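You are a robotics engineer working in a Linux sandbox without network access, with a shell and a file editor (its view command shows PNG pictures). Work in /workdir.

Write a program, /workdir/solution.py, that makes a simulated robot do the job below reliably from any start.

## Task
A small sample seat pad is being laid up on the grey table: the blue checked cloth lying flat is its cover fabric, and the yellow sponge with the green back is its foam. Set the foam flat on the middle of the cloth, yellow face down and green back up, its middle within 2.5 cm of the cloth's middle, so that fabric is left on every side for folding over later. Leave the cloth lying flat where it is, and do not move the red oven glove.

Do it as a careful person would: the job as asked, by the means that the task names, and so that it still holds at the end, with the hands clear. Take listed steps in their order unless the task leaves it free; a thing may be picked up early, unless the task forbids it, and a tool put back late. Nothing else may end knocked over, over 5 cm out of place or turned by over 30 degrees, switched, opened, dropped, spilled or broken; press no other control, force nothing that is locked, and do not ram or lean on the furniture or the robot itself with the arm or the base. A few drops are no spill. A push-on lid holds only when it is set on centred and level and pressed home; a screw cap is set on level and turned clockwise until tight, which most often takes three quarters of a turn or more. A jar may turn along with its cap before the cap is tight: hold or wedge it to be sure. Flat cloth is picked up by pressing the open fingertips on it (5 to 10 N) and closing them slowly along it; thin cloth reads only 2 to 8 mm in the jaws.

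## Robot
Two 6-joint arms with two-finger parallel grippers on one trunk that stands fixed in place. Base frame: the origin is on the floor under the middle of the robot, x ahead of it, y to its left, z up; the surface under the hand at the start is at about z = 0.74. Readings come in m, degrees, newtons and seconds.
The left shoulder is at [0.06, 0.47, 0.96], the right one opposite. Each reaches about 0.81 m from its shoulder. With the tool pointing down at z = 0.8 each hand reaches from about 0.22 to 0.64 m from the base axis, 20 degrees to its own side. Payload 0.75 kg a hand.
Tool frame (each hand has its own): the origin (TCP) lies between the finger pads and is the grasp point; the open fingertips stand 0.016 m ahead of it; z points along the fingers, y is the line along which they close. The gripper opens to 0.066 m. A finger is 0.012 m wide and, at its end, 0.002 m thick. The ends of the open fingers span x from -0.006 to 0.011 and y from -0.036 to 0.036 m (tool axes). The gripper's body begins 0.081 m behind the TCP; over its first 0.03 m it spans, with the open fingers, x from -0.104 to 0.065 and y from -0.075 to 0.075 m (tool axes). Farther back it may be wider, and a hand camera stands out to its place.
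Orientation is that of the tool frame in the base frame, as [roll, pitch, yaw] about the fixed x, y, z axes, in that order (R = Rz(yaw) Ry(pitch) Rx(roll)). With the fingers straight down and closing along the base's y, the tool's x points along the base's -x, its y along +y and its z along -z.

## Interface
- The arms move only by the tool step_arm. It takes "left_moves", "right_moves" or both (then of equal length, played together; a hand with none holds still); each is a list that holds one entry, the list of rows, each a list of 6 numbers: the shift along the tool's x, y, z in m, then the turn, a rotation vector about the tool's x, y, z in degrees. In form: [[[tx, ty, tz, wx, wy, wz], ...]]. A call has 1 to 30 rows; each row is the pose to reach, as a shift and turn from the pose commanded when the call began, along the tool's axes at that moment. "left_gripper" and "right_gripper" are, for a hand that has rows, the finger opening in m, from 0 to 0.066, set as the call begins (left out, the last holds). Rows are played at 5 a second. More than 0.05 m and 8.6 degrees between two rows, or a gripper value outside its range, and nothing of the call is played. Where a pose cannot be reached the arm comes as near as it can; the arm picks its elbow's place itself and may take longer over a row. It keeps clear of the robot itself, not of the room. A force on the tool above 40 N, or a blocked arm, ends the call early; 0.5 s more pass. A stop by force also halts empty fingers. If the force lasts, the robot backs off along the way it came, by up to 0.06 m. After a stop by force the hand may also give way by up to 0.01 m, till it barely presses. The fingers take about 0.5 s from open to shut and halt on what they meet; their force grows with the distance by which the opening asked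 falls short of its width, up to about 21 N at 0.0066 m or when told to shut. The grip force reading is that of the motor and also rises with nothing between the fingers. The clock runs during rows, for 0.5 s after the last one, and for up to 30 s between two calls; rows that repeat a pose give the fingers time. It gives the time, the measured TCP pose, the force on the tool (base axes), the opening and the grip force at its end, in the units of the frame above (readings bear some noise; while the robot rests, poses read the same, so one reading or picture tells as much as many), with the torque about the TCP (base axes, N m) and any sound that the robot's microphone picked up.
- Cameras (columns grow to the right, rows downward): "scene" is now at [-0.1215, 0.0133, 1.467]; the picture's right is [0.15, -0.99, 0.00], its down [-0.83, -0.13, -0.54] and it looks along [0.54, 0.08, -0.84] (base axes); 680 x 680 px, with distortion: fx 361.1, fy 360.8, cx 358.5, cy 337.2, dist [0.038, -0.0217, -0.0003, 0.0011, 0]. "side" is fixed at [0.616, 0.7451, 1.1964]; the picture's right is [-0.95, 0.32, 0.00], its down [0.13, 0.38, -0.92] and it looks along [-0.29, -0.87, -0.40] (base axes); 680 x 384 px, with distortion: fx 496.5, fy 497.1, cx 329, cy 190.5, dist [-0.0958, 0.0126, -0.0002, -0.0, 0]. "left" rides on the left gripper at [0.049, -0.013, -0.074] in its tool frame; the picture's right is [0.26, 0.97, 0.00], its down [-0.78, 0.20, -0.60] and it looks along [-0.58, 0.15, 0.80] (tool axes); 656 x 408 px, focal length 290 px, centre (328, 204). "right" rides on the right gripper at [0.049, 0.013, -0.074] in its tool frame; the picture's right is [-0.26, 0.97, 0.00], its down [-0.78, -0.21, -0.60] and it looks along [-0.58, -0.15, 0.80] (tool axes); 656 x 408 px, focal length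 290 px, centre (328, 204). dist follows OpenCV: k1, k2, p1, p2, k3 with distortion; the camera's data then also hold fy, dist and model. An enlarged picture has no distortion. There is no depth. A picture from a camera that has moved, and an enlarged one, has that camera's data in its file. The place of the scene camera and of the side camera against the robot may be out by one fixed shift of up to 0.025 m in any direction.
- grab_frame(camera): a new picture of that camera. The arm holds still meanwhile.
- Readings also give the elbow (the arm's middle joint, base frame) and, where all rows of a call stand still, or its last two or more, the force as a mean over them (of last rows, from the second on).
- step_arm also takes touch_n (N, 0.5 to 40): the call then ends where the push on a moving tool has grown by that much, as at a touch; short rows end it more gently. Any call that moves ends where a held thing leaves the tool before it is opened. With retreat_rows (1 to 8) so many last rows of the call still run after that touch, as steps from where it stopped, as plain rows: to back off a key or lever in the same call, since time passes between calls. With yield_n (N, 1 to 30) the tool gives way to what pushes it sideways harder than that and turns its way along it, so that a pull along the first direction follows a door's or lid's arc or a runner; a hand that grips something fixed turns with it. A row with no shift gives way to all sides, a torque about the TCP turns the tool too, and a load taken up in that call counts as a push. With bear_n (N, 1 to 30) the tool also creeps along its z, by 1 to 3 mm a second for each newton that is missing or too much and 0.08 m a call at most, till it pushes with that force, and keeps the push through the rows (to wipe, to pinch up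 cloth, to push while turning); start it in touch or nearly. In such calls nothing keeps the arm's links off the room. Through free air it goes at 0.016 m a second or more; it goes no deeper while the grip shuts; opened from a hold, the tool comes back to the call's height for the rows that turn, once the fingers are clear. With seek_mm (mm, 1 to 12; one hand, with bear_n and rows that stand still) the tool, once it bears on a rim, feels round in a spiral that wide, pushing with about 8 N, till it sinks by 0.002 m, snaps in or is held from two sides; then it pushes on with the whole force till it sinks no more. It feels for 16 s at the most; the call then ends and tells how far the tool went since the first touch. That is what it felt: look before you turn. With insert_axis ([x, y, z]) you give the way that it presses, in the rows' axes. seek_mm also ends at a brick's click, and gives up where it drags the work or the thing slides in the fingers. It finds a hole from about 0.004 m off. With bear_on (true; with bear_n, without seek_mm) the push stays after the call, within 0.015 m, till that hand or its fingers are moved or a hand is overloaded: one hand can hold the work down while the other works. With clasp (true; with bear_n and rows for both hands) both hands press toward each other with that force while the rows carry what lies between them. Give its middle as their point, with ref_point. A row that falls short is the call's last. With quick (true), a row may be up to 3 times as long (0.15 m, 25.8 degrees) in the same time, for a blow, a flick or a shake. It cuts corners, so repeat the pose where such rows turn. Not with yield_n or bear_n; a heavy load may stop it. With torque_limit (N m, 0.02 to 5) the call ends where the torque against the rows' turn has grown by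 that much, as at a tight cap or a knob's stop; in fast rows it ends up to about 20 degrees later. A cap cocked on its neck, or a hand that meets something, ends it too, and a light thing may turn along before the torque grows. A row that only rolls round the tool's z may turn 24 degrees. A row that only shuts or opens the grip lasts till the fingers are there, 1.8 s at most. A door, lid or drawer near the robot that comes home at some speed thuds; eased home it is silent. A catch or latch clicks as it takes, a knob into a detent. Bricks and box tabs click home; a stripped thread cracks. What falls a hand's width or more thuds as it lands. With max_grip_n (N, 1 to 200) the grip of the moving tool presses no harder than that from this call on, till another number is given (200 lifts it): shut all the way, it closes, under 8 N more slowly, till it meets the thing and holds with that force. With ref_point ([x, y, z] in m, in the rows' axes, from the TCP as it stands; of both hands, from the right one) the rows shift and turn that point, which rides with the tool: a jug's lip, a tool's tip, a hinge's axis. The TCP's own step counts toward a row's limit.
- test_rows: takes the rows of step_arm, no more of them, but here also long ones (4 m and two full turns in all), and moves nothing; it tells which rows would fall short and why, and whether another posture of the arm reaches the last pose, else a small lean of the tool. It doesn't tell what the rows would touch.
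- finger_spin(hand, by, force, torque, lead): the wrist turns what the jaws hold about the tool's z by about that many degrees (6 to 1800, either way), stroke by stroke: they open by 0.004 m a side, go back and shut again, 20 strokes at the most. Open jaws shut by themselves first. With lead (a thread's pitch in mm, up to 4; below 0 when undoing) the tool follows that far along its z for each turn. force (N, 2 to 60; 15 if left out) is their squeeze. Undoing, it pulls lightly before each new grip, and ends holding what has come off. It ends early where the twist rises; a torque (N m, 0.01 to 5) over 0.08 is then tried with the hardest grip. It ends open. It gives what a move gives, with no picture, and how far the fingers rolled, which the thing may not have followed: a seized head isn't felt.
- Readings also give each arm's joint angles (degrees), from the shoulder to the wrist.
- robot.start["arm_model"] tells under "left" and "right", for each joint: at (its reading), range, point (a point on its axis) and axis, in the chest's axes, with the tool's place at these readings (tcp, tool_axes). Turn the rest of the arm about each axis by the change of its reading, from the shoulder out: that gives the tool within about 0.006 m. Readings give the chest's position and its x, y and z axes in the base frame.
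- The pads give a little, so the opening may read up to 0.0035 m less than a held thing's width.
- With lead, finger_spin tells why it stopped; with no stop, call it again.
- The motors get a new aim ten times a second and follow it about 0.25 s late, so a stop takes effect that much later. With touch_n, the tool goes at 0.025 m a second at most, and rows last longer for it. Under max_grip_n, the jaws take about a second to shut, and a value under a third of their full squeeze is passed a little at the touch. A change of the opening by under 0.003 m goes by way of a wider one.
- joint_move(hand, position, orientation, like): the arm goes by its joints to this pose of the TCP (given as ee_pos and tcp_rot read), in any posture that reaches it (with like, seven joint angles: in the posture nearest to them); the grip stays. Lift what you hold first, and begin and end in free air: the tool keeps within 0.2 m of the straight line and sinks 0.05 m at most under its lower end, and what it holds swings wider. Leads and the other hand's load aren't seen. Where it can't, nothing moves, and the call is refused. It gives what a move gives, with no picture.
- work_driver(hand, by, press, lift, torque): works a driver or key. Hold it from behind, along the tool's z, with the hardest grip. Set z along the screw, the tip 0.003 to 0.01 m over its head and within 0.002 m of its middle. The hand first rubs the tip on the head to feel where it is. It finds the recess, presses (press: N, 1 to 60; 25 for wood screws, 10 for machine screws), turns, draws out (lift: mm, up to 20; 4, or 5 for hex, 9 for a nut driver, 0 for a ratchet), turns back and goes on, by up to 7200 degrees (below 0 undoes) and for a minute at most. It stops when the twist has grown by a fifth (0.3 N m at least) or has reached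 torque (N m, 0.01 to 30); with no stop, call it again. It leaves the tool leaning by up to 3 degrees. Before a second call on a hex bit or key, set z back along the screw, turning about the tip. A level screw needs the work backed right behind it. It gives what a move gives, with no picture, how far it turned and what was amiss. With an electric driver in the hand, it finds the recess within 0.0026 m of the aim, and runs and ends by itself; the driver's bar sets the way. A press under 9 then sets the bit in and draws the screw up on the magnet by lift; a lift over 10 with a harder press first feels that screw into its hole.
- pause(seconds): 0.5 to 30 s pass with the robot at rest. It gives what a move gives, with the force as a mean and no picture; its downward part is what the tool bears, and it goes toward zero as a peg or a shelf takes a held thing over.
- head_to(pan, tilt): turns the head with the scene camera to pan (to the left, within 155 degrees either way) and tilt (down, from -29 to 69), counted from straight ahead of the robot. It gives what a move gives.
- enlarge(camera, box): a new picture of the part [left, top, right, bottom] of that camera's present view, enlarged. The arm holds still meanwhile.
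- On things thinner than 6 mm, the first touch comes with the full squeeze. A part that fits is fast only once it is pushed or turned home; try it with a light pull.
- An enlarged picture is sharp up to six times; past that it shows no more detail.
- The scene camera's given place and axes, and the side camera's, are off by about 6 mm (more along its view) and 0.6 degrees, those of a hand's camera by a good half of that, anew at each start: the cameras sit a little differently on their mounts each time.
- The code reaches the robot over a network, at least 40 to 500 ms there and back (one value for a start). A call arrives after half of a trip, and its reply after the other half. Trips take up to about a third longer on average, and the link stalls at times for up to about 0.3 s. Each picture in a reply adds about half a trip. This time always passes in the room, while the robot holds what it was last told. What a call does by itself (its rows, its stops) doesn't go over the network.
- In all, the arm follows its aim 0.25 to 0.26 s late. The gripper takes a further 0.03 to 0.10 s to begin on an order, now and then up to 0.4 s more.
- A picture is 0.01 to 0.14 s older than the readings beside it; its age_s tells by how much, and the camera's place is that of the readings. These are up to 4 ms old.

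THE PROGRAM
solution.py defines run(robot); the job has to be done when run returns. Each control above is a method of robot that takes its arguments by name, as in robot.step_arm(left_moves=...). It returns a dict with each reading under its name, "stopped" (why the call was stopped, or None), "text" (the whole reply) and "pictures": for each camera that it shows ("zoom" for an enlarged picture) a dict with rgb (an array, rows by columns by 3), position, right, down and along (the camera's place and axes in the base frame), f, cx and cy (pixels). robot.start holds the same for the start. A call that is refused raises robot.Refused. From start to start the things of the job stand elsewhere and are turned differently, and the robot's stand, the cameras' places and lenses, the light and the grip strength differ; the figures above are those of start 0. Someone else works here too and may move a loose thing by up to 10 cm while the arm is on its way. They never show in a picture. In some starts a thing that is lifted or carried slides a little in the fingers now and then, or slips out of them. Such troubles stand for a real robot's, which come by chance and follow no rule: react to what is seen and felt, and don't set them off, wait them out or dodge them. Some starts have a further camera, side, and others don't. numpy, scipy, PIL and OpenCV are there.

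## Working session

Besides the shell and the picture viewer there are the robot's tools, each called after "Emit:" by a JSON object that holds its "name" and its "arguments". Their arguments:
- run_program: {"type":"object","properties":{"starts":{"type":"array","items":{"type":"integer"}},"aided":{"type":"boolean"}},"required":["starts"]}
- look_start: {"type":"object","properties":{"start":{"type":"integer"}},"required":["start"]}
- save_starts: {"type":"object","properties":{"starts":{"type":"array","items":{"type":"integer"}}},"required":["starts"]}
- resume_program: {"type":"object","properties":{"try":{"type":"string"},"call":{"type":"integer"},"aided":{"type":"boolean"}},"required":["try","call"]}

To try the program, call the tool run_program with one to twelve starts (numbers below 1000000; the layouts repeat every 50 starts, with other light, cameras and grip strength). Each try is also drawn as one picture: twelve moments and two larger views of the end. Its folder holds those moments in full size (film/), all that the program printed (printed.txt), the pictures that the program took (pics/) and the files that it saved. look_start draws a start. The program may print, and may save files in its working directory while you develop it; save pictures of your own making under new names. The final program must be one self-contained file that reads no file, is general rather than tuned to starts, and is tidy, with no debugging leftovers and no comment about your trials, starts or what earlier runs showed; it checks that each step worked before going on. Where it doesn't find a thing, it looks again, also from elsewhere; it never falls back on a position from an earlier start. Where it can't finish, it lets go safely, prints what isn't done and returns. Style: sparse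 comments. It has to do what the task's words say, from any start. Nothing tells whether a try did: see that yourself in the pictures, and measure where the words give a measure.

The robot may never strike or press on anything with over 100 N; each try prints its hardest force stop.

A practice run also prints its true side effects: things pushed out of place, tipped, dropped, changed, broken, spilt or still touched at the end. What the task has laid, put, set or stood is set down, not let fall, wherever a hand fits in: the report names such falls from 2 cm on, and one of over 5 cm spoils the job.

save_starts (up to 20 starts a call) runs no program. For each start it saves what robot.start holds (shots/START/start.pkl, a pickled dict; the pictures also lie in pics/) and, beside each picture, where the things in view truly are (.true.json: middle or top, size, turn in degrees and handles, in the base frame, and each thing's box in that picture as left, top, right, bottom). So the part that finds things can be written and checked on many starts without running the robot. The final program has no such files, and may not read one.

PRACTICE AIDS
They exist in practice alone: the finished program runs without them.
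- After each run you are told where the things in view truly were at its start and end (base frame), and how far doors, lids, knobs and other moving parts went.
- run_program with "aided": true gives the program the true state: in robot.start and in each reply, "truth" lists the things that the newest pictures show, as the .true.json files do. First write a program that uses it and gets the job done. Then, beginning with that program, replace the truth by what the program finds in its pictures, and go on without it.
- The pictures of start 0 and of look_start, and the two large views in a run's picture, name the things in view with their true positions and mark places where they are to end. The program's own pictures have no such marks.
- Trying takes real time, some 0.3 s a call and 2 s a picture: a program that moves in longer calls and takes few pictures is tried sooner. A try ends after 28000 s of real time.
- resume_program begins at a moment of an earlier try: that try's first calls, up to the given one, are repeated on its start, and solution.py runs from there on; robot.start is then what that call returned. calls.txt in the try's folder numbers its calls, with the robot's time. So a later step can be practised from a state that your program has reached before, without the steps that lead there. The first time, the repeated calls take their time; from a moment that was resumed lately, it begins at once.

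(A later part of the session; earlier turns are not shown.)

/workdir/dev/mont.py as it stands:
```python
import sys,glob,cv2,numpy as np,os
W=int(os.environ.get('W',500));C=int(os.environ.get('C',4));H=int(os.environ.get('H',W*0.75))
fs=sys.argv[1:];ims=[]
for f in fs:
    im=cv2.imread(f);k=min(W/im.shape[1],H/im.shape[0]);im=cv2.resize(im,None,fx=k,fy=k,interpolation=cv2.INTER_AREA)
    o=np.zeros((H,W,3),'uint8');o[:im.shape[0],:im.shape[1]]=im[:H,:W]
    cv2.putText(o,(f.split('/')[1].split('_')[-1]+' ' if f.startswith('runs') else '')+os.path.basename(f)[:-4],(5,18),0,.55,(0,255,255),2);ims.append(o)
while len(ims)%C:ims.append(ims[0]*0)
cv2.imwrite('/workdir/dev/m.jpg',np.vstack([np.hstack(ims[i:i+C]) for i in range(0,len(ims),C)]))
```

View /workdir/dev/m.jpg

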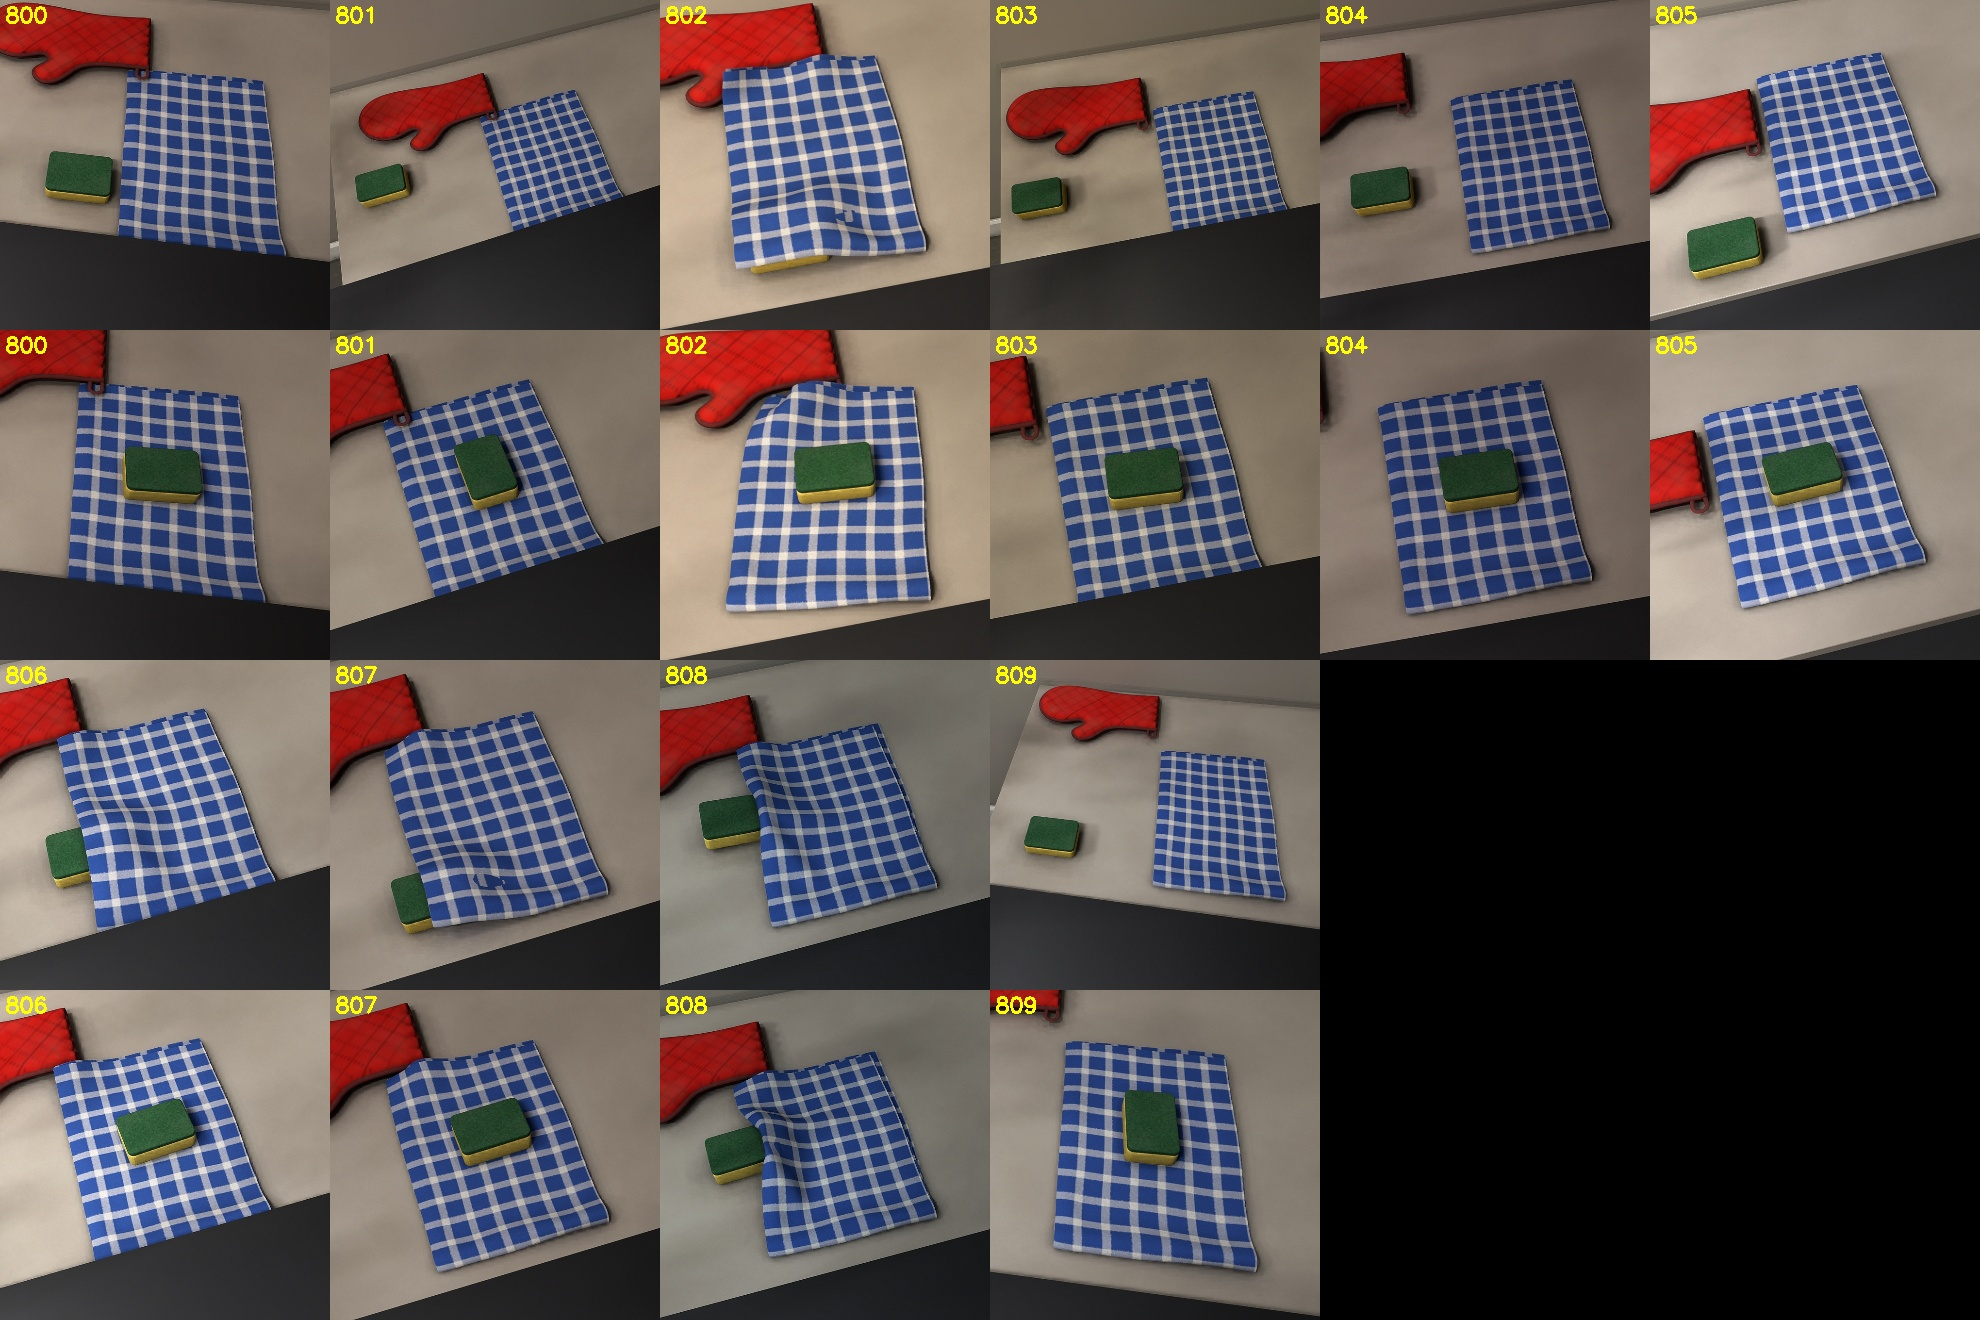

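Emit:
{"name": "run_program", "arguments": {"starts": [820,821,822,823,824,825,826,827,828,829]}}

```text
start 820: the program ran to its end; ended at 30 s after 24 calls; force stops 0; side effects: none; picture: runs/050_start820/film.png
truly, at the start (base frame, m): sponge middle [0.358, 0.178, 0.756]; staff table top [0.43, -0.175, 0.74], turned 90.0 degrees; tea towel middle [0.37, -0.102, 0.743], its own corners [[0.537, -0.216, 0.741], [0.535, -0.211, 0.743], [0.528, -0.212, 0.744], [0.524, -0.212, 0.746]], 26% lying open; oven glove middle [0.568, 0.237, 0.754], turned 90.0 degrees
truly, at the end (base frame, m): sponge middle [0.375, -0.102, 0.76]; staff table top [0.43, -0.175, 0.74], turned 90.0 degrees; tea towel middle [0.37, -0.102, 0.743], its own corners [[0.537, -0.216, 0.741], [0.536, -0.211, 0.743], [0.529, -0.212, 0.744], [0.524, -0.212, 0.746]], 26% lying open; oven glove middle [0.568, 0.237, 0.754], turned 90.0 degrees
Done: the foam lies on the middle of the cloth.

start 821: the program ran to its end; ended at 38 s after 25 calls; force stops 0; side effects: none; picture: runs/050_start821/film.png
truly, at the start (base frame, m): sponge middle [0.352, 0.139, 0.756]; staff table top [0.43, -0.125, 0.74], turned 90.0 degrees; tea towel middle [0.372, -0.051, 0.746], its own corners [[0.539, -0.161, 0.741], [0.537, -0.157, 0.744], [0.531, -0.159, 0.746], [0.526, -0.158, 0.748]], 25% lying open; oven glove middle [0.568, 0.038, 0.754], turned 90.0 degrees
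truly, at the end (base frame, m): sponge middle [0.376, -0.057, 0.76]; staff table top [0.43, -0.125, 0.74], turned 90.0 degrees; tea towel middle [0.372, -0.051, 0.746], its own corners [[0.539, -0.161, 0.741], [0.537, -0.157, 0.744], [0.531, -0.159, 0.746], [0.526, -0.158, 0.748]], 25% lying open
Done: the foam lies on the middle of the cloth.

start 822: the program ran to its end; ended at 32 s after 27 calls; force stops 0; side effects: none; picture: runs/050_start822/film.png
truly, at the start (base frame, m): sponge middle [0.308, 0.126, 0.756]; staff table top [0.53, -0.275, 0.74], turned 90.0 degrees; tea towel middle [0.47, -0.201, 0.743], its own corners [[0.637, -0.316, 0.741], [0.635, -0.311, 0.743], [0.629, -0.312, 0.744], [0.624, -0.312, 0.746]], 26% lying open; oven glove middle [0.509, 0.079, 0.754], turned 90.0 degrees
truly, at the end (base frame, m): sponge middle [0.471, -0.196, 0.76]; staff table top [0.53, -0.275, 0.74], turned 90.0 degrees; tea towel middle [0.471, -0.201, 0.743], its own corners [[0.637, -0.315, 0.741], [0.635, -0.311, 0.743], [0.629, -0.312, 0.744], [0.624, -0.312, 0.746]], 26% lying open; oven glove middle [0.509, 0.079, 0.754], turned 90.0 degrees
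Done: the foam lies on the middle of the cloth.

start 823: the program ran to its end; ended at 29 s after 24 calls; force stops 0; side effects: none; picture: runs/050_start823/film.png
truly, at the start (base frame, m): sponge middle [0.333, 0.046, 0.756]; staff table top [0.58, -0.225, 0.74], turned 90.0 degrees; tea towel middle [0.52, -0.151, 0.743], its own corners [[0.687, -0.265, 0.741], [0.685, -0.261, 0.743], [0.679, -0.262, 0.744], [0.674, -0.262, 0.746]], 26% lying open; oven glove middle [0.597, 0.129, 0.754], turned 90.0 degrees
truly, at the end (base frame, m): sponge middle [0.522, -0.149, 0.76]; staff table top [0.58, -0.225, 0.74], turned 90.0 degrees; tea towel middle [0.52, -0.151, 0.743], its own corners [[0.687, -0.265, 0.741], [0.685, -0.261, 0.743], [0.679, -0.262, 0.744], [0.674, -0.262, 0.746]], 26% lying open; oven glove middle [0.597, 0.129, 0.754], turned 90.0 degrees
Done: the foam lies on the middle of the cloth.

start 824: the program ran to its end; ended at 30 s after 24 calls; force stops 0; side effects: none; picture: runs/050_start824/film.png
truly, at the start (base frame, m): sponge middle [0.308, 0.104, 0.756]; staff table top [0.53, -0.175, 0.74], turned 90.0 degrees; tea towel middle [0.47, -0.102, 0.743], its own corners [[0.637, -0.216, 0.741], [0.635, -0.211, 0.743], [0.628, -0.212, 0.744], [0.624, -0.212, 0.746]], 26% lying open; oven glove middle [0.668, 0.089, 0.754], turned 90.0 degrees
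truly, at the end (base frame, m): sponge middle [0.476, -0.101, 0.76]; staff table top [0.53, -0.175, 0.74], turned 90.0 degrees; tea towel middle [0.47, -0.102, 0.743], its own corners [[0.637, -0.216, 0.741], [0.635, -0.211, 0.743], [0.628, -0.212, 0.744], [0.624, -0.212, 0.746]], 26% lying open
Done: the foam lies on the middle of the cloth.

start 825: the program ran to its end; ended at 103 s after 89 calls; force stops 0; side effects: none; picture: runs/050_start825/film.png
truly, at the start (base frame, m): staff table top [0.428, 0.18, 0.74], turned 135.0 degrees; tea towel middle [0.332, 0.192, 0.752], its own corners [[0.526, 0.23, 0.741], [0.521, 0.232, 0.743], [0.517, 0.226, 0.744], [0.514, 0.223, 0.746]], 25% lying open; oven glove middle [0.356, 0.448, 0.754], turned 135.0 degrees
truly, at the end (base frame, m): sponge middle [0.334, 0.174, 0.76]; staff table top [0.428, 0.18, 0.74], turned 135.0 degrees; oven glove middle [0.356, 0.448, 0.754], turned 135.0 degrees; tea towel middle [0.335, 0.173, 0.743], its own corners [[0.53, 0.222, 0.741], [0.526, 0.223, 0.743], [0.523, 0.217, 0.744], [0.519, 0.214, 0.746]], 26% lying open
Done: the foam lies on the middle of the cloth.

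start 826: the program ran to its end; ended at 36 s after 25 calls; force stops 0; side effects: none; picture: runs/050_start826/film.png
truly, at the start (base frame, m): sponge middle [0.297, 0.068, 0.756]; staff table top [0.43, -0.225, 0.74], turned 90.0 degrees; tea towel middle [0.372, -0.151, 0.746], its own corners [[0.539, -0.261, 0.741], [0.537, -0.256, 0.744], [0.531, -0.258, 0.747], [0.526, -0.258, 0.748]], 25% lying open; oven glove middle [0.568, -0.059, 0.754], turned 90.0 degrees
truly, at the end (base frame, m): sponge middle [0.38, -0.147, 0.76]; staff table top [0.43, -0.225, 0.74], turned 90.0 degrees; tea towel middle [0.372, -0.151, 0.746], its own corners [[0.539, -0.261, 0.741], [0.537, -0.256, 0.744], [0.531, -0.258, 0.747], [0.526, -0.258, 0.748]], 25% lying open
Done: the foam lies on the middle of the cloth.

start 827: the program ran to its end; ended at 33 s after 26 calls; force stops 0; side effects: none; picture: runs/050_start827/film.png
truly, at the start (base frame, m): sponge middle [0.378, 0.07, 0.756]; staff table top [0.63, -0.175, 0.74], turned 90.0 degrees; tea towel middle [0.57, -0.102, 0.743], its own corners [[0.737, -0.216, 0.741], [0.735, -0.211, 0.743], [0.728, -0.212, 0.744], [0.724, -0.212, 0.746]], 26% lying open; oven glove middle [0.661, 0.179, 0.754], turned 90.0 degrees
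truly, at the end (base frame, m): sponge middle [0.575, -0.101, 0.76]; staff table top [0.63, -0.175, 0.74], turned 90.0 degrees; tea towel middle [0.573, -0.099, 0.743], its own corners [[0.738, -0.215, 0.741], [0.736, -0.21, 0.743], [0.73, -0.211, 0.744], [0.725, -0.211, 0.746]], 27% lying open
Done: the foam lies on the middle of the cloth.

start 828: the program ran to its end; ended at 109 s after 109 calls; force stops 0; side effects: none; picture: runs/050_start828/film.png
truly, at the start (base frame, m): sponge middle [0.446, 0.0, 0.756]; staff table top [0.48, -0.175, 0.74], turned 90.0 degrees; tea towel middle [0.421, -0.099, 0.749], its own corners [[0.588, -0.209, 0.741], [0.586, -0.204, 0.743], [0.58, -0.206, 0.744], [0.575, -0.206, 0.746]], 25% lying open; oven glove middle [0.618, 0.057, 0.754], turned 90.0 degrees
truly, at the end (base frame, m): sponge middle [0.435, -0.089, 0.76]; staff table top [0.48, -0.175, 0.74], turned 90.0 degrees; tea towel middle [0.428, -0.107, 0.744], its own corners [[0.594, -0.218, 0.741], [0.592, -0.214, 0.743], [0.585, -0.216, 0.744], [0.581, -0.216, 0.746]], 26% lying open
Done: the foam lies on the middle of the cloth.

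start 829: the program ran to its end; ended at 66 s after 46 calls; force stops 0; side effects: none; picture: runs/050_start829/film.png
truly, at the start (base frame, m): sponge middle [0.395, 0.254, 0.756]; staff table top [0.43, -0.225, 0.74], turned 90.0 degrees; tea towel middle [0.37, -0.152, 0.743], its own corners [[0.537, -0.266, 0.741], [0.535, -0.261, 0.743], [0.528, -0.262, 0.744], [0.524, -0.262, 0.746]], 26% lying open; oven glove middle [0.66, 0.129, 0.754], turned 90.0 degrees
truly, at the end (base frame, m): sponge middle [0.374, -0.157, 0.76]; staff table top [0.43, -0.225, 0.74], turned 90.0 degrees; tea towel middle [0.374, -0.157, 0.743], its own corners [[0.54, -0.271, 0.741], [0.538, -0.266, 0.743], [0.531, -0.267, 0.744], [0.527, -0.267, 0.746]], 27% lying open
Done: the foam lies on the middle of the cloth.
```

Emit:
{"name": "run_program", "arguments": {"starts": [830,831,832,833,834,835,836,837,838,839]}}

```text
start 830: the program ran to its end; ended at 114 s after 68 calls; force stops 0; side effects: none; picture: runs/051_start830/film.png
truly, at the start (base frame, m): sponge middle [0.329, 0.264, 0.756]; staff table top [0.43, -0.175, 0.74], turned 90.0 degrees; tea towel middle [0.37, -0.102, 0.743], its own corners [[0.537, -0.216, 0.741], [0.535, -0.211, 0.743], [0.528, -0.212, 0.744], [0.524, -0.212, 0.746]], 26% lying open; oven glove middle [0.647, 0.179, 0.754], turned 90.0 degrees
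truly, at the end (base frame, m): sponge middle [0.4, -0.198, 0.76]; staff table top [0.43, -0.175, 0.74], turned 90.0 degrees; tea towel middle [0.398, -0.203, 0.743], its own corners [[0.55, -0.334, 0.741], [0.549, -0.329, 0.743], [0.542, -0.33, 0.744], [0.537, -0.329, 0.746]], 26% lying open
Done: the foam lies on the middle of the cloth.

start 831: the program ran to its end; ended at 30 s after 24 calls; force stops 0; side effects: none; picture: runs/051_start831/film.png
truly, at the start (base frame, m): sponge middle [0.347, 0.043, 0.756]; staff table top [0.58, -0.225, 0.74], turned 90.0 degrees; tea towel middle [0.52, -0.151, 0.743], its own corners [[0.687, -0.265, 0.741], [0.685, -0.261, 0.743], [0.679, -0.262, 0.744], [0.674, -0.262, 0.746]], 26% lying open; oven glove middle [0.566, 0.129, 0.754], turned 90.0 degrees
truly, at the end (base frame, m): sponge middle [0.523, -0.145, 0.76]; staff table top [0.58, -0.225, 0.74], turned 90.0 degrees; tea towel middle [0.521, -0.151, 0.743], its own corners [[0.687, -0.265, 0.741], [0.685, -0.261, 0.743], [0.678, -0.262, 0.744], [0.674, -0.262, 0.746]], 26% lying open; oven glove middle [0.566, 0.129, 0.754], turned 90.0 degrees
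Done: the foam lies on the middle of the cloth.

start 832: the program ran to its end; ended at 159 s after 118 calls; force stops 0; side effects: none; picture: runs/051_start832/film.png
truly, at the start (base frame, m): staff table top [0.48, -0.125, 0.74], turned 90.0 degrees; tea towel middle [0.415, -0.052, 0.755], its own corners [[0.58, -0.161, 0.742], [0.578, -0.157, 0.744], [0.572, -0.159, 0.747], [0.567, -0.158, 0.748]], 24% lying open; oven glove middle [0.618, 0.042, 0.754], turned 90.0 degrees
truly, at the end (base frame, m): staff table top [0.48, -0.125, 0.74], turned 90.0 degrees; tea towel middle [0.417, -0.079, 0.753], its own corners [[0.515, -0.241, 0.741], [0.515, -0.238, 0.743], [0.508, -0.236, 0.744], [0.503, -0.234, 0.746]], 23% lying open
Not done: the foam was not found.

start 833: the program ran to its end; ended at 37 s after 25 calls; force stops 0; side effects: none; picture: runs/051_start833/film.png
truly, at the start (base frame, m): sponge middle [0.288, 0.111, 0.756]; staff table top [0.48, -0.175, 0.74], turned 90.0 degrees; tea towel middle [0.42, -0.102, 0.743], its own corners [[0.587, -0.216, 0.741], [0.585, -0.211, 0.743], [0.578, -0.212, 0.744], [0.574, -0.212, 0.746]], 26% lying open; oven glove middle [0.549, 0.179, 0.754], turned 90.0 degrees
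truly, at the end (base frame, m): sponge middle [0.422, -0.09, 0.76]; staff table top [0.48, -0.175, 0.74], turned 90.0 degrees; tea towel middle [0.42, -0.102, 0.743], its own corners [[0.587, -0.216, 0.741], [0.585, -0.211, 0.743], [0.578, -0.212, 0.744], [0.574, -0.212, 0.746]], 26% lying open; oven glove middle [0.549, 0.179, 0.754], turned 90.0 degrees
Done: the foam lies on the middle of the cloth.

start 834: the program ran to its end; ended at 35 s after 25 calls; force stops 0; side effects: none; picture: runs/051_start834/film.png
truly, at the start (base frame, m): sponge middle [0.402, 0.154, 0.756]; staff table top [0.43, -0.175, 0.74], turned 90.0 degrees; tea towel middle [0.37, -0.102, 0.743], its own corners [[0.537, -0.216, 0.741], [0.535, -0.211, 0.743], [0.528, -0.212, 0.744], [0.524, -0.212, 0.746]], 26% lying open; oven glove middle [0.568, 0.092, 0.754], turned 90.0 degrees
truly, at the end (base frame, m): sponge middle [0.381, -0.092, 0.76]; staff table top [0.43, -0.175, 0.74], turned 90.0 degrees; tea towel middle [0.37, -0.102, 0.743], its own corners [[0.537, -0.216, 0.741], [0.535, -0.211, 0.743], [0.528, -0.212, 0.744], [0.524, -0.212, 0.746]], 26% lying open
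Done: the foam lies on the middle of the cloth.

start 835: the program ran to its end; ended at 32 s after 24 calls; force stops 0; side effects: none; picture: runs/051_start835/film.png
truly, at the start (base frame, m): sponge middle [0.301, 0.18, 0.756]; staff table top [0.53, -0.075, 0.74], turned 90.0 degrees; tea towel middle [0.47, -0.001, 0.743], its own corners [[0.637, -0.116, 0.741], [0.635, -0.111, 0.743], [0.629, -0.112, 0.744], [0.624, -0.112, 0.746]], 26% lying open; oven glove middle [0.668, 0.203, 0.754], turned 90.0 degrees
truly, at the end (base frame, m): sponge middle [0.48, -0.007, 0.76]; staff table top [0.53, -0.075, 0.74], turned 90.0 degrees
Done: the foam lies on the middle of the cloth.

start 836: the program ran to its end; ended at 47 s after 28 calls; force stops 0; side effects: none; picture: runs/051_start836/film.png
truly, at the start (base frame, m): sponge middle [0.457, 0.101, 0.756]; staff table top [0.48, -0.225, 0.74], turned 90.0 degrees; tea towel middle [0.422, -0.151, 0.744], its own corners [[0.589, -0.263, 0.741], [0.587, -0.259, 0.743], [0.581, -0.261, 0.744], [0.575, -0.261, 0.746]], 25% lying open; oven glove middle [0.618, -0.015, 0.754], turned 90.0 degrees
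truly, at the end (base frame, m): sponge middle [0.432, -0.152, 0.76]; staff table top [0.48, -0.225, 0.74], turned 90.0 degrees; tea towel middle [0.422, -0.151, 0.744], its own corners [[0.589, -0.263, 0.741], [0.587, -0.259, 0.743], [0.581, -0.261, 0.744], [0.575, -0.261, 0.746]], 25% lying open
Done: the foam lies on the middle of the cloth.

start 837: the program ran to its end; ended at 52 s after 46 calls; force stops 0; side effects: none; picture: runs/051_start837/film.png
truly, at the start (base frame, m): sponge middle [0.327, 0.153, 0.756]; staff table top [0.48, -0.225, 0.74], turned 90.0 degrees; oven glove middle [0.546, 0.129, 0.754], turned 90.0 degrees; tea towel middle [0.42, -0.152, 0.743], its own corners [[0.587, -0.266, 0.741], [0.585, -0.261, 0.743], [0.578, -0.262, 0.744], [0.574, -0.262, 0.746]], 26% lying open
truly, at the end (base frame, m): sponge middle [0.425, -0.148, 0.76]; staff table top [0.48, -0.225, 0.74], turned 90.0 degrees; tea towel middle [0.42, -0.152, 0.743], its own corners [[0.587, -0.266, 0.741], [0.585, -0.261, 0.743], [0.578, -0.262, 0.744], [0.574, -0.262, 0.746]], 26% lying open; oven glove middle [0.546, 0.129, 0.754], turned 90.0 degrees
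Done: the foam lies on the middle of the cloth.

start 838: the program ran to its end; ended at 78 s after 51 calls; force stops 0; side effects: none; picture: runs/051_start838/film.png
truly, at the start (base frame, m): sponge middle [0.296, 0.197, 0.756]; staff table top [0.48, -0.225, 0.74], turned 90.0 degrees; tea towel middle [0.42, -0.152, 0.743], its own corners [[0.587, -0.266, 0.741], [0.585, -0.261, 0.743], [0.578, -0.262, 0.744], [0.574, -0.262, 0.746]], 26% lying open; oven glove middle [0.454, 0.129, 0.754], turned 90.0 degrees
truly, at the end (base frame, m): sponge middle [0.417, -0.147, 0.76]; staff table top [0.48, -0.225, 0.74], turned 90.0 degrees; tea towel middle [0.42, -0.152, 0.743], its own corners [[0.587, -0.266, 0.741], [0.585, -0.261, 0.743], [0.578, -0.262, 0.744], [0.574, -0.262, 0.746]], 26% lying open; oven glove middle [0.454, 0.129, 0.754], turned 90.0 degrees
Done: the foam lies on the middle of the cloth.

start 839: the program ran to its end; ended at 34 s after 26 calls; force stops 0; side effects: none; picture: runs/051_start839/film.png
truly, at the start (base frame, m): sponge middle [0.417, 0.067, 0.756]; staff table top [0.48, -0.225, 0.74], turned 90.0 degrees; tea towel middle [0.42, -0.152, 0.743], its own corners [[0.587, -0.266, 0.741], [0.585, -0.261, 0.743], [0.578, -0.262, 0.744], [0.574, -0.262, 0.746]], 26% lying open; oven glove middle [0.673, 0.129, 0.754], turned 90.0 degrees
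truly, at the end (base frame, m): sponge middle [0.42, -0.148, 0.76]; staff table top [0.48, -0.225, 0.74], turned 90.0 degrees; tea towel middle [0.42, -0.152, 0.743], its own corners [[0.587, -0.266, 0.741], [0.585, -0.261, 0.743], [0.578, -0.262, 0.744], [0.574, -0.262, 0.746]], 26% lying open
Done: the foam lies on the middle of the cloth.
```

Emit:
{"name": "run_program", "arguments": {"starts": [840,841,842,843,844,845,846,847,848,849]}}

```text
start 840: the program ran to its end; ended at 31 s after 25 calls; force stops 0; side effects: none; picture: runs/052_start840/film.png
truly, at the start (base frame, m): sponge middle [0.358, 0.214, 0.756]; staff table top [0.43, -0.175, 0.74], turned 90.0 degrees; tea towel middle [0.372, -0.101, 0.743], its own corners [[0.539, -0.213, 0.741], [0.537, -0.21, 0.743], [0.53, -0.211, 0.744], [0.525, -0.21, 0.746]], 26% lying open; oven glove middle [0.568, 0.113, 0.754], turned 90.0 degrees
truly, at the end (base frame, m): sponge middle [0.366, -0.101, 0.76]; staff table top [0.43, -0.175, 0.74], turned 90.0 degrees; tea towel middle [0.372, -0.101, 0.743], its own corners [[0.539, -0.213, 0.741], [0.537, -0.21, 0.743], [0.53, -0.211, 0.744], [0.525, -0.21, 0.746]], 25% lying open; oven glove middle [0.568, 0.113, 0.754], turned 90.0 degrees
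Done: the foam lies on the middle of the cloth.

start 841: the program ran to its end; ended at 35 s after 25 calls; force stops 0; side effects: none; picture: runs/052_start841/film.png
truly, at the start (base frame, m): sponge middle [0.369, 0.13, 0.756]; staff table top [0.53, -0.275, 0.74], turned 90.0 degrees; tea towel middle [0.47, -0.201, 0.743], its own corners [[0.637, -0.316, 0.741], [0.635, -0.311, 0.743], [0.629, -0.312, 0.744], [0.624, -0.312, 0.746]], 26% lying open; oven glove middle [0.668, 0.11, 0.754], turned 90.0 degrees
truly, at the end (base frame, m): sponge middle [0.459, -0.206, 0.76]; staff table top [0.53, -0.275, 0.74], turned 90.0 degrees; tea towel middle [0.47, -0.201, 0.743], its own corners [[0.637, -0.316, 0.741], [0.635, -0.311, 0.743], [0.629, -0.312, 0.744], [0.624, -0.312, 0.746]], 26% lying open
Done: the foam lies on the middle of the cloth.

start 842: the program ran to its end; ended at 29 s after 24 calls; force stops 0; side effects: none; picture: runs/052_start842/film.png
truly, at the start (base frame, m): sponge middle [0.429, 0.043, 0.756]; staff table top [0.43, -0.225, 0.74], turned 90.0 degrees; tea towel middle [0.371, -0.151, 0.743], its own corners [[0.539, -0.263, 0.741], [0.537, -0.258, 0.743], [0.53, -0.26, 0.744], [0.526, -0.26, 0.746]], 26% lying open; oven glove middle [0.568, 0.032, 0.754], turned 90.0 degrees
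truly, at the end (base frame, m): sponge middle [0.374, -0.15, 0.76]; staff table top [0.43, -0.225, 0.74], turned 90.0 degrees; tea towel middle [0.371, -0.151, 0.743], its own corners [[0.539, -0.263, 0.741], [0.537, -0.258, 0.743], [0.53, -0.26, 0.744], [0.526, -0.26, 0.746]], 26% lying open
Done: the foam lies on the middle of the cloth.

start 843: the program ran to its end; ended at 38 s after 28 calls; force stops 0; side effects: none; picture: runs/052_start843/film.png
truly, at the start (base frame, m): sponge middle [0.33, 0.169, 0.756]; staff table top [0.53, -0.275, 0.74], turned 90.0 degrees; tea towel middle [0.47, -0.202, 0.743], its own corners [[0.637, -0.316, 0.741], [0.635, -0.311, 0.743], [0.628, -0.312, 0.744], [0.624, -0.312, 0.746]], 26% lying open; oven glove middle [0.618, 0.079, 0.754], turned 90.0 degrees
truly, at the end (base frame, m): sponge middle [0.469, -0.206, 0.76]; staff table top [0.53, -0.275, 0.74], turned 90.0 degrees; tea towel middle [0.47, -0.202, 0.743], its own corners [[0.637, -0.316, 0.741], [0.635, -0.311, 0.743], [0.628, -0.312, 0.744], [0.624, -0.312, 0.746]], 26% lying open
Done: the foam lies on the middle of the cloth.

start 844: the program ran to its end; ended at 38 s after 27 calls; force stops 0; side effects: none; picture: runs/052_start844/film.png
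truly, at the start (base frame, m): sponge middle [0.333, 0.033, 0.756]; staff table top [0.58, -0.225, 0.74], turned 90.0 degrees; oven glove middle [0.638, 0.129, 0.754], turned 90.0 degrees; tea towel middle [0.52, -0.152, 0.743], its own corners [[0.687, -0.266, 0.741], [0.685, -0.261, 0.743], [0.678, -0.262, 0.744], [0.674, -0.262, 0.746]], 26% lying open
truly, at the end (base frame, m): sponge middle [0.521, -0.147, 0.76]; staff table top [0.58, -0.225, 0.74], turned 90.0 degrees; tea towel middle [0.52, -0.152, 0.743], its own corners [[0.687, -0.266, 0.741], [0.685, -0.261, 0.743], [0.679, -0.262, 0.744], [0.674, -0.262, 0.746]], 26% lying open
Done: the foam lies on the middle of the cloth.

start 845: the program ran to its end; ended at 33 s after 25 calls; force stops 0; side effects: none; picture: runs/052_start845/film.png
truly, at the start (base frame, m): sponge middle [0.467, 0.079, 0.756]; staff table top [0.43, -0.225, 0.74], turned 90.0 degrees; tea towel middle [0.37, -0.152, 0.743], its own corners [[0.537, -0.266, 0.741], [0.535, -0.261, 0.743], [0.528, -0.262, 0.744], [0.524, -0.262, 0.746]], 26% lying open; oven glove middle [0.605, 0.129, 0.754], turned 90.0 degrees
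truly, at the end (base frame, m): sponge middle [0.365, -0.15, 0.76]; staff table top [0.43, -0.225, 0.74], turned 90.0 degrees; tea towel middle [0.37, -0.152, 0.743], its own corners [[0.537, -0.266, 0.741], [0.535, -0.261, 0.743], [0.528, -0.262, 0.744], [0.524, -0.262, 0.746]], 26% lying open; oven glove middle [0.605, 0.129, 0.754], turned 90.0 degrees
Done: the foam lies on the middle of the cloth.

start 846: the program ran to its end; ended at 85 s after 74 calls; force stops 0; side effects: none; picture: runs/052_start846/film.png
truly, at the start (base frame, m): sponge middle [0.395, -0.017, 0.756]; staff table top [0.48, -0.175, 0.74], turned 90.0 degrees; tea towel middle [0.419, -0.099, 0.751], its own corners [[0.585, -0.206, 0.741], [0.583, -0.201, 0.743], [0.577, -0.203, 0.744], [0.572, -0.203, 0.746]], 24% lying open; oven glove middle [0.618, 0.007, 0.754], turned 90.0 degrees
truly, at the end (base frame, m): sponge middle [0.418, -0.097, 0.76]; staff table top [0.48, -0.175, 0.74], turned 90.0 degrees; tea towel middle [0.412, -0.102, 0.744], its own corners [[0.567, -0.228, 0.741], [0.566, -0.224, 0.743], [0.559, -0.225, 0.744], [0.554, -0.224, 0.746]], 25% lying open
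Done: the foam lies on the middle of the cloth.

start 847: the program ran to its end; ended at 29 s after 24 calls; force stops 0; side effects: none; picture: runs/052_start847/film.png
truly, at the start (base frame, m): sponge middle [0.313, 0.087, 0.756]; staff table top [0.48, -0.175, 0.74], turned 90.0 degrees; tea towel middle [0.421, -0.101, 0.745], its own corners [[0.588, -0.212, 0.741], [0.587, -0.208, 0.743], [0.581, -0.21, 0.744], [0.575, -0.21, 0.746]], 25% lying open; oven glove middle [0.618, 0.022, 0.754], turned 90.0 degrees
truly, at the end (base frame, m): sponge middle [0.42, -0.1, 0.76]; staff table top [0.48, -0.175, 0.74], turned 90.0 degrees; tea towel middle [0.421, -0.101, 0.745], its own corners [[0.588, -0.212, 0.741], [0.587, -0.208, 0.743], [0.581, -0.21, 0.744], [0.575, -0.21, 0.746]], 25% lying open
Done: the foam lies on the middle of the cloth.

start 848: the program ran to its end; ended at 29 s after 25 calls; force stops 0; side effects: none; picture: runs/052_start848/film.png
truly, at the start (base frame, m): sponge middle [0.404, 0.128, 0.756]; staff table top [0.43, -0.175, 0.74], turned 90.0 degrees; tea towel middle [0.37, -0.102, 0.743], its own corners [[0.537, -0.216, 0.741], [0.535, -0.211, 0.743], [0.528, -0.212, 0.744], [0.524, -0.212, 0.746]], 26% lying open; oven glove middle [0.568, 0.225, 0.754], turned 90.0 degrees
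truly, at the end (base frame, m): sponge middle [0.368, -0.099, 0.76]; staff table top [0.43, -0.175, 0.74], turned 90.0 degrees; tea towel middle [0.37, -0.102, 0.743], its own corners [[0.537, -0.216, 0.741], [0.535, -0.211, 0.743], [0.528, -0.212, 0.744], [0.524, -0.212, 0.746]], 26% lying open; oven glove middle [0.568, 0.225, 0.754], turned 90.0 degrees
Done: the foam lies on the middle of the cloth.

start 849: the program ran to its end; ended at 29 s after 30 calls; force stops 0; side effects: none; picture: runs/052_start849/film.png
truly, at the start (base frame, m): sponge middle [0.332, -0.007, 0.758]; staff table top [0.48, -0.225, 0.74], turned 90.0 degrees; tea towel middle [0.417, -0.148, 0.746], its own corners [[0.583, -0.262, 0.741], [0.581, -0.259, 0.743], [0.575, -0.259, 0.744], [0.57, -0.258, 0.746]], 26% lying open; oven glove middle [0.56, 0.129, 0.754], turned 90.0 degrees
truly, at the end (base frame, m): sponge middle [0.337, 0.002, 0.756]; staff table top [0.48, -0.225, 0.74], turned 90.0 degrees; tea towel middle [0.409, -0.133, 0.746], its own corners [[0.564, -0.26, 0.741], [0.562, -0.256, 0.743], [0.556, -0.256, 0.744], [0.551, -0.254, 0.746]], 25% lying open; oven glove middle [0.56, 0.129, 0.754], turned 90.0 degrees
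Not done: the foam is caught in the cloth.
```

View /workdir/runs/051_start830/film.png

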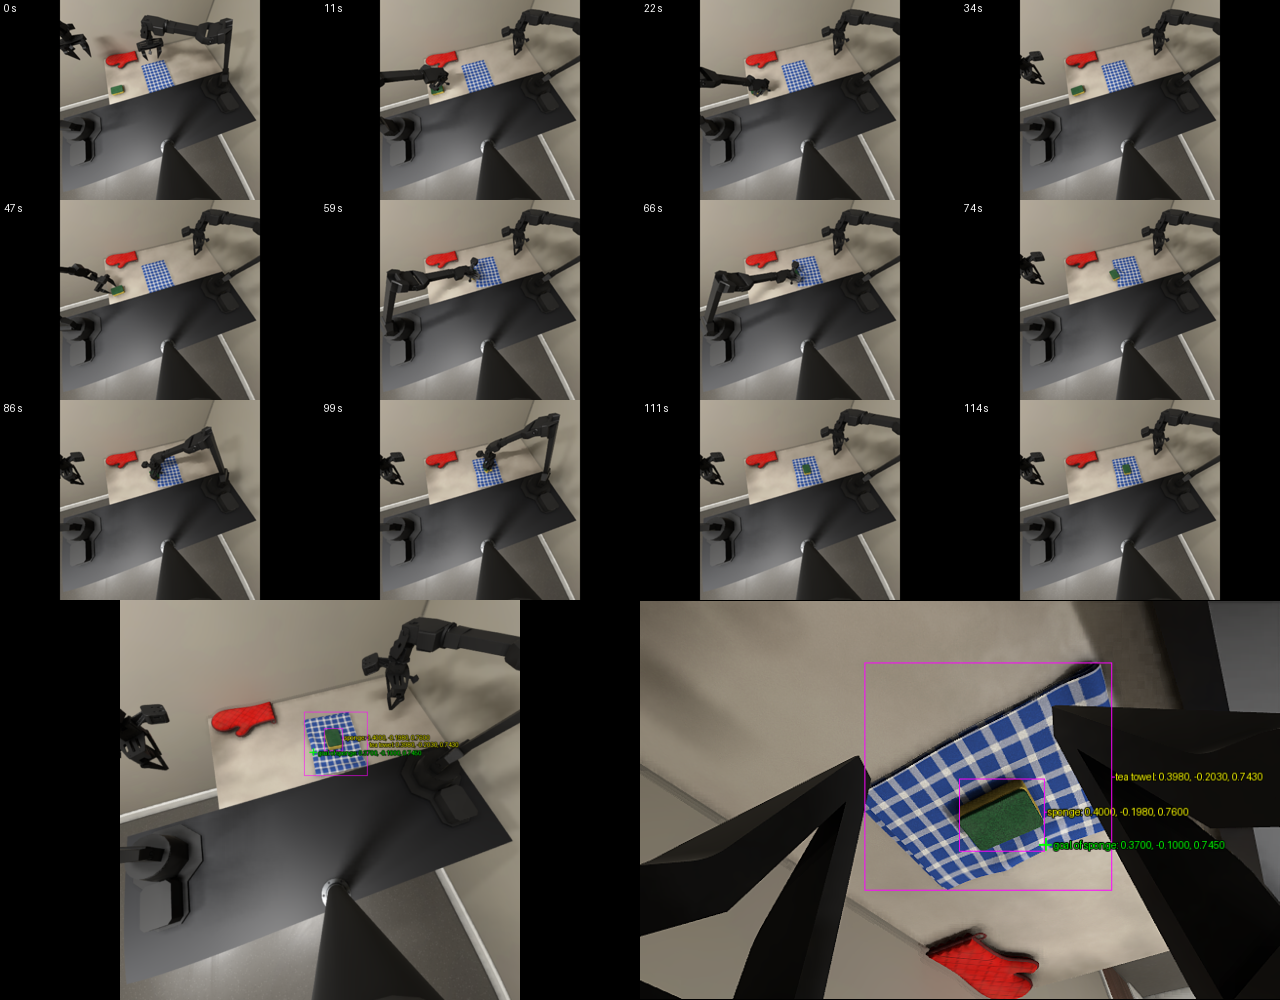

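```bash
cd /workdir; cut -c1-200 runs/051_start830/calls.txt; ls runs/051_start830/pics | grep png | tr '\n' ' '
```

```text
1 3.3 s step_arm
2 3.7 s grab_frame
3 4.8 s enlarge
4 6.3 s test_rows
5 10.9 s step_arm
6 11.3 s grab_frame
7 13.9 s step_arm
8 14.4 s grab_frame
9 17.0 s step_arm
10 17.4 s grab_frame
11 19.5 s step_arm
12 21.6 s step_arm
13 22.1 s grab_frame
14 24.6 s step_arm
15 26.6 s step_arm
16 28.5 s step_arm
17 33.1 s step_arm
18 33.6 s grab_frame
19 34.7 s enlarge
20 36.0 s test_rows
21 39.2 s step_arm
22 39.6 s grab_frame
23 41.5 s step_arm
24 43.4 s step_arm
25 43.9 s grab_frame
26 46.5 s step_arm
27 47.0 s grab_frame
28 49.1 s step_arm
29 50.7 s step_arm
30 51.1 s grab_frame
31 53.4 s step_arm
32 53.9 s grab_frame
33 59.3 s step_arm
34 59.8 s grab_frame
35 62.1 s step_arm
36 62.6 s grab_frame
37 64.2 s step_arm
38 66.0 s step_arm
39 67.8 s step_arm
40 69.5 s step_arm
41 73.0 s step_arm
42 73.6 s grab_frame
43 74.8 s enlarge
44 76.1 s test_rows
45 78.9 s step_arm
46 79.5 s grab_frame
47 81.4 s step_arm
48 83.4 s step_arm
49 83.9 s grab_frame
50 86.2 s step_arm
51 86.6 s grab_frame
52 89.2 s step_arm
53 91.1 s step_arm
54 91.7 s grab_frame
55 93.3 s step_arm
56 93.8 s grab_frame
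57 96.0 s step_arm
58 96.5 s grab_frame
59 99.3 s step_arm
60 99.8 s grab_frame
61 102.2 s step_arm
62 102.7 s grab_frame
63 105.4 s step_arm
64 107.4 s step_arm
65 109.0 s step_arm
66 111.4 s step_arm
67 111.9 s grab_frame
68 113.0 s enlarge
000_left.png 000_right.png 000_scene.png 000_side.png 002_scene.png 003_zoom.png 007_left.png 009_left.png 012_left.png 015_left.png 022_scene.png 023_zoom.png 027_left.png 030_left.png 033_left.png 036_left.png 039_left.png 042_left.png 044_left.png 052_scene.png 053_zoom.png 057_right.png 060_right.png 063_right.png 066_right.png 069_right.png 071_right.png 074_right.png 076_right.png 083_scene.png 084_zoom.png 
```

```bash
cd /workdir; d=runs/051_start830/pics; W=480 H=320 C=4 python3 dev/mont.py $d/003_zoom.png $d/009_left.png $d/012_left.png $d/015_left.png $d/023_zoom.png $d/027_left.png $d/030_left.png $d/033_left.png $d/036_left.png $d/039_left.png $d/042_left.png $d/044_left.png $d/053_zoom.png $d/066_right.png $d/071_right.png $d/084_zoom.png
```

```text
(no output)
```

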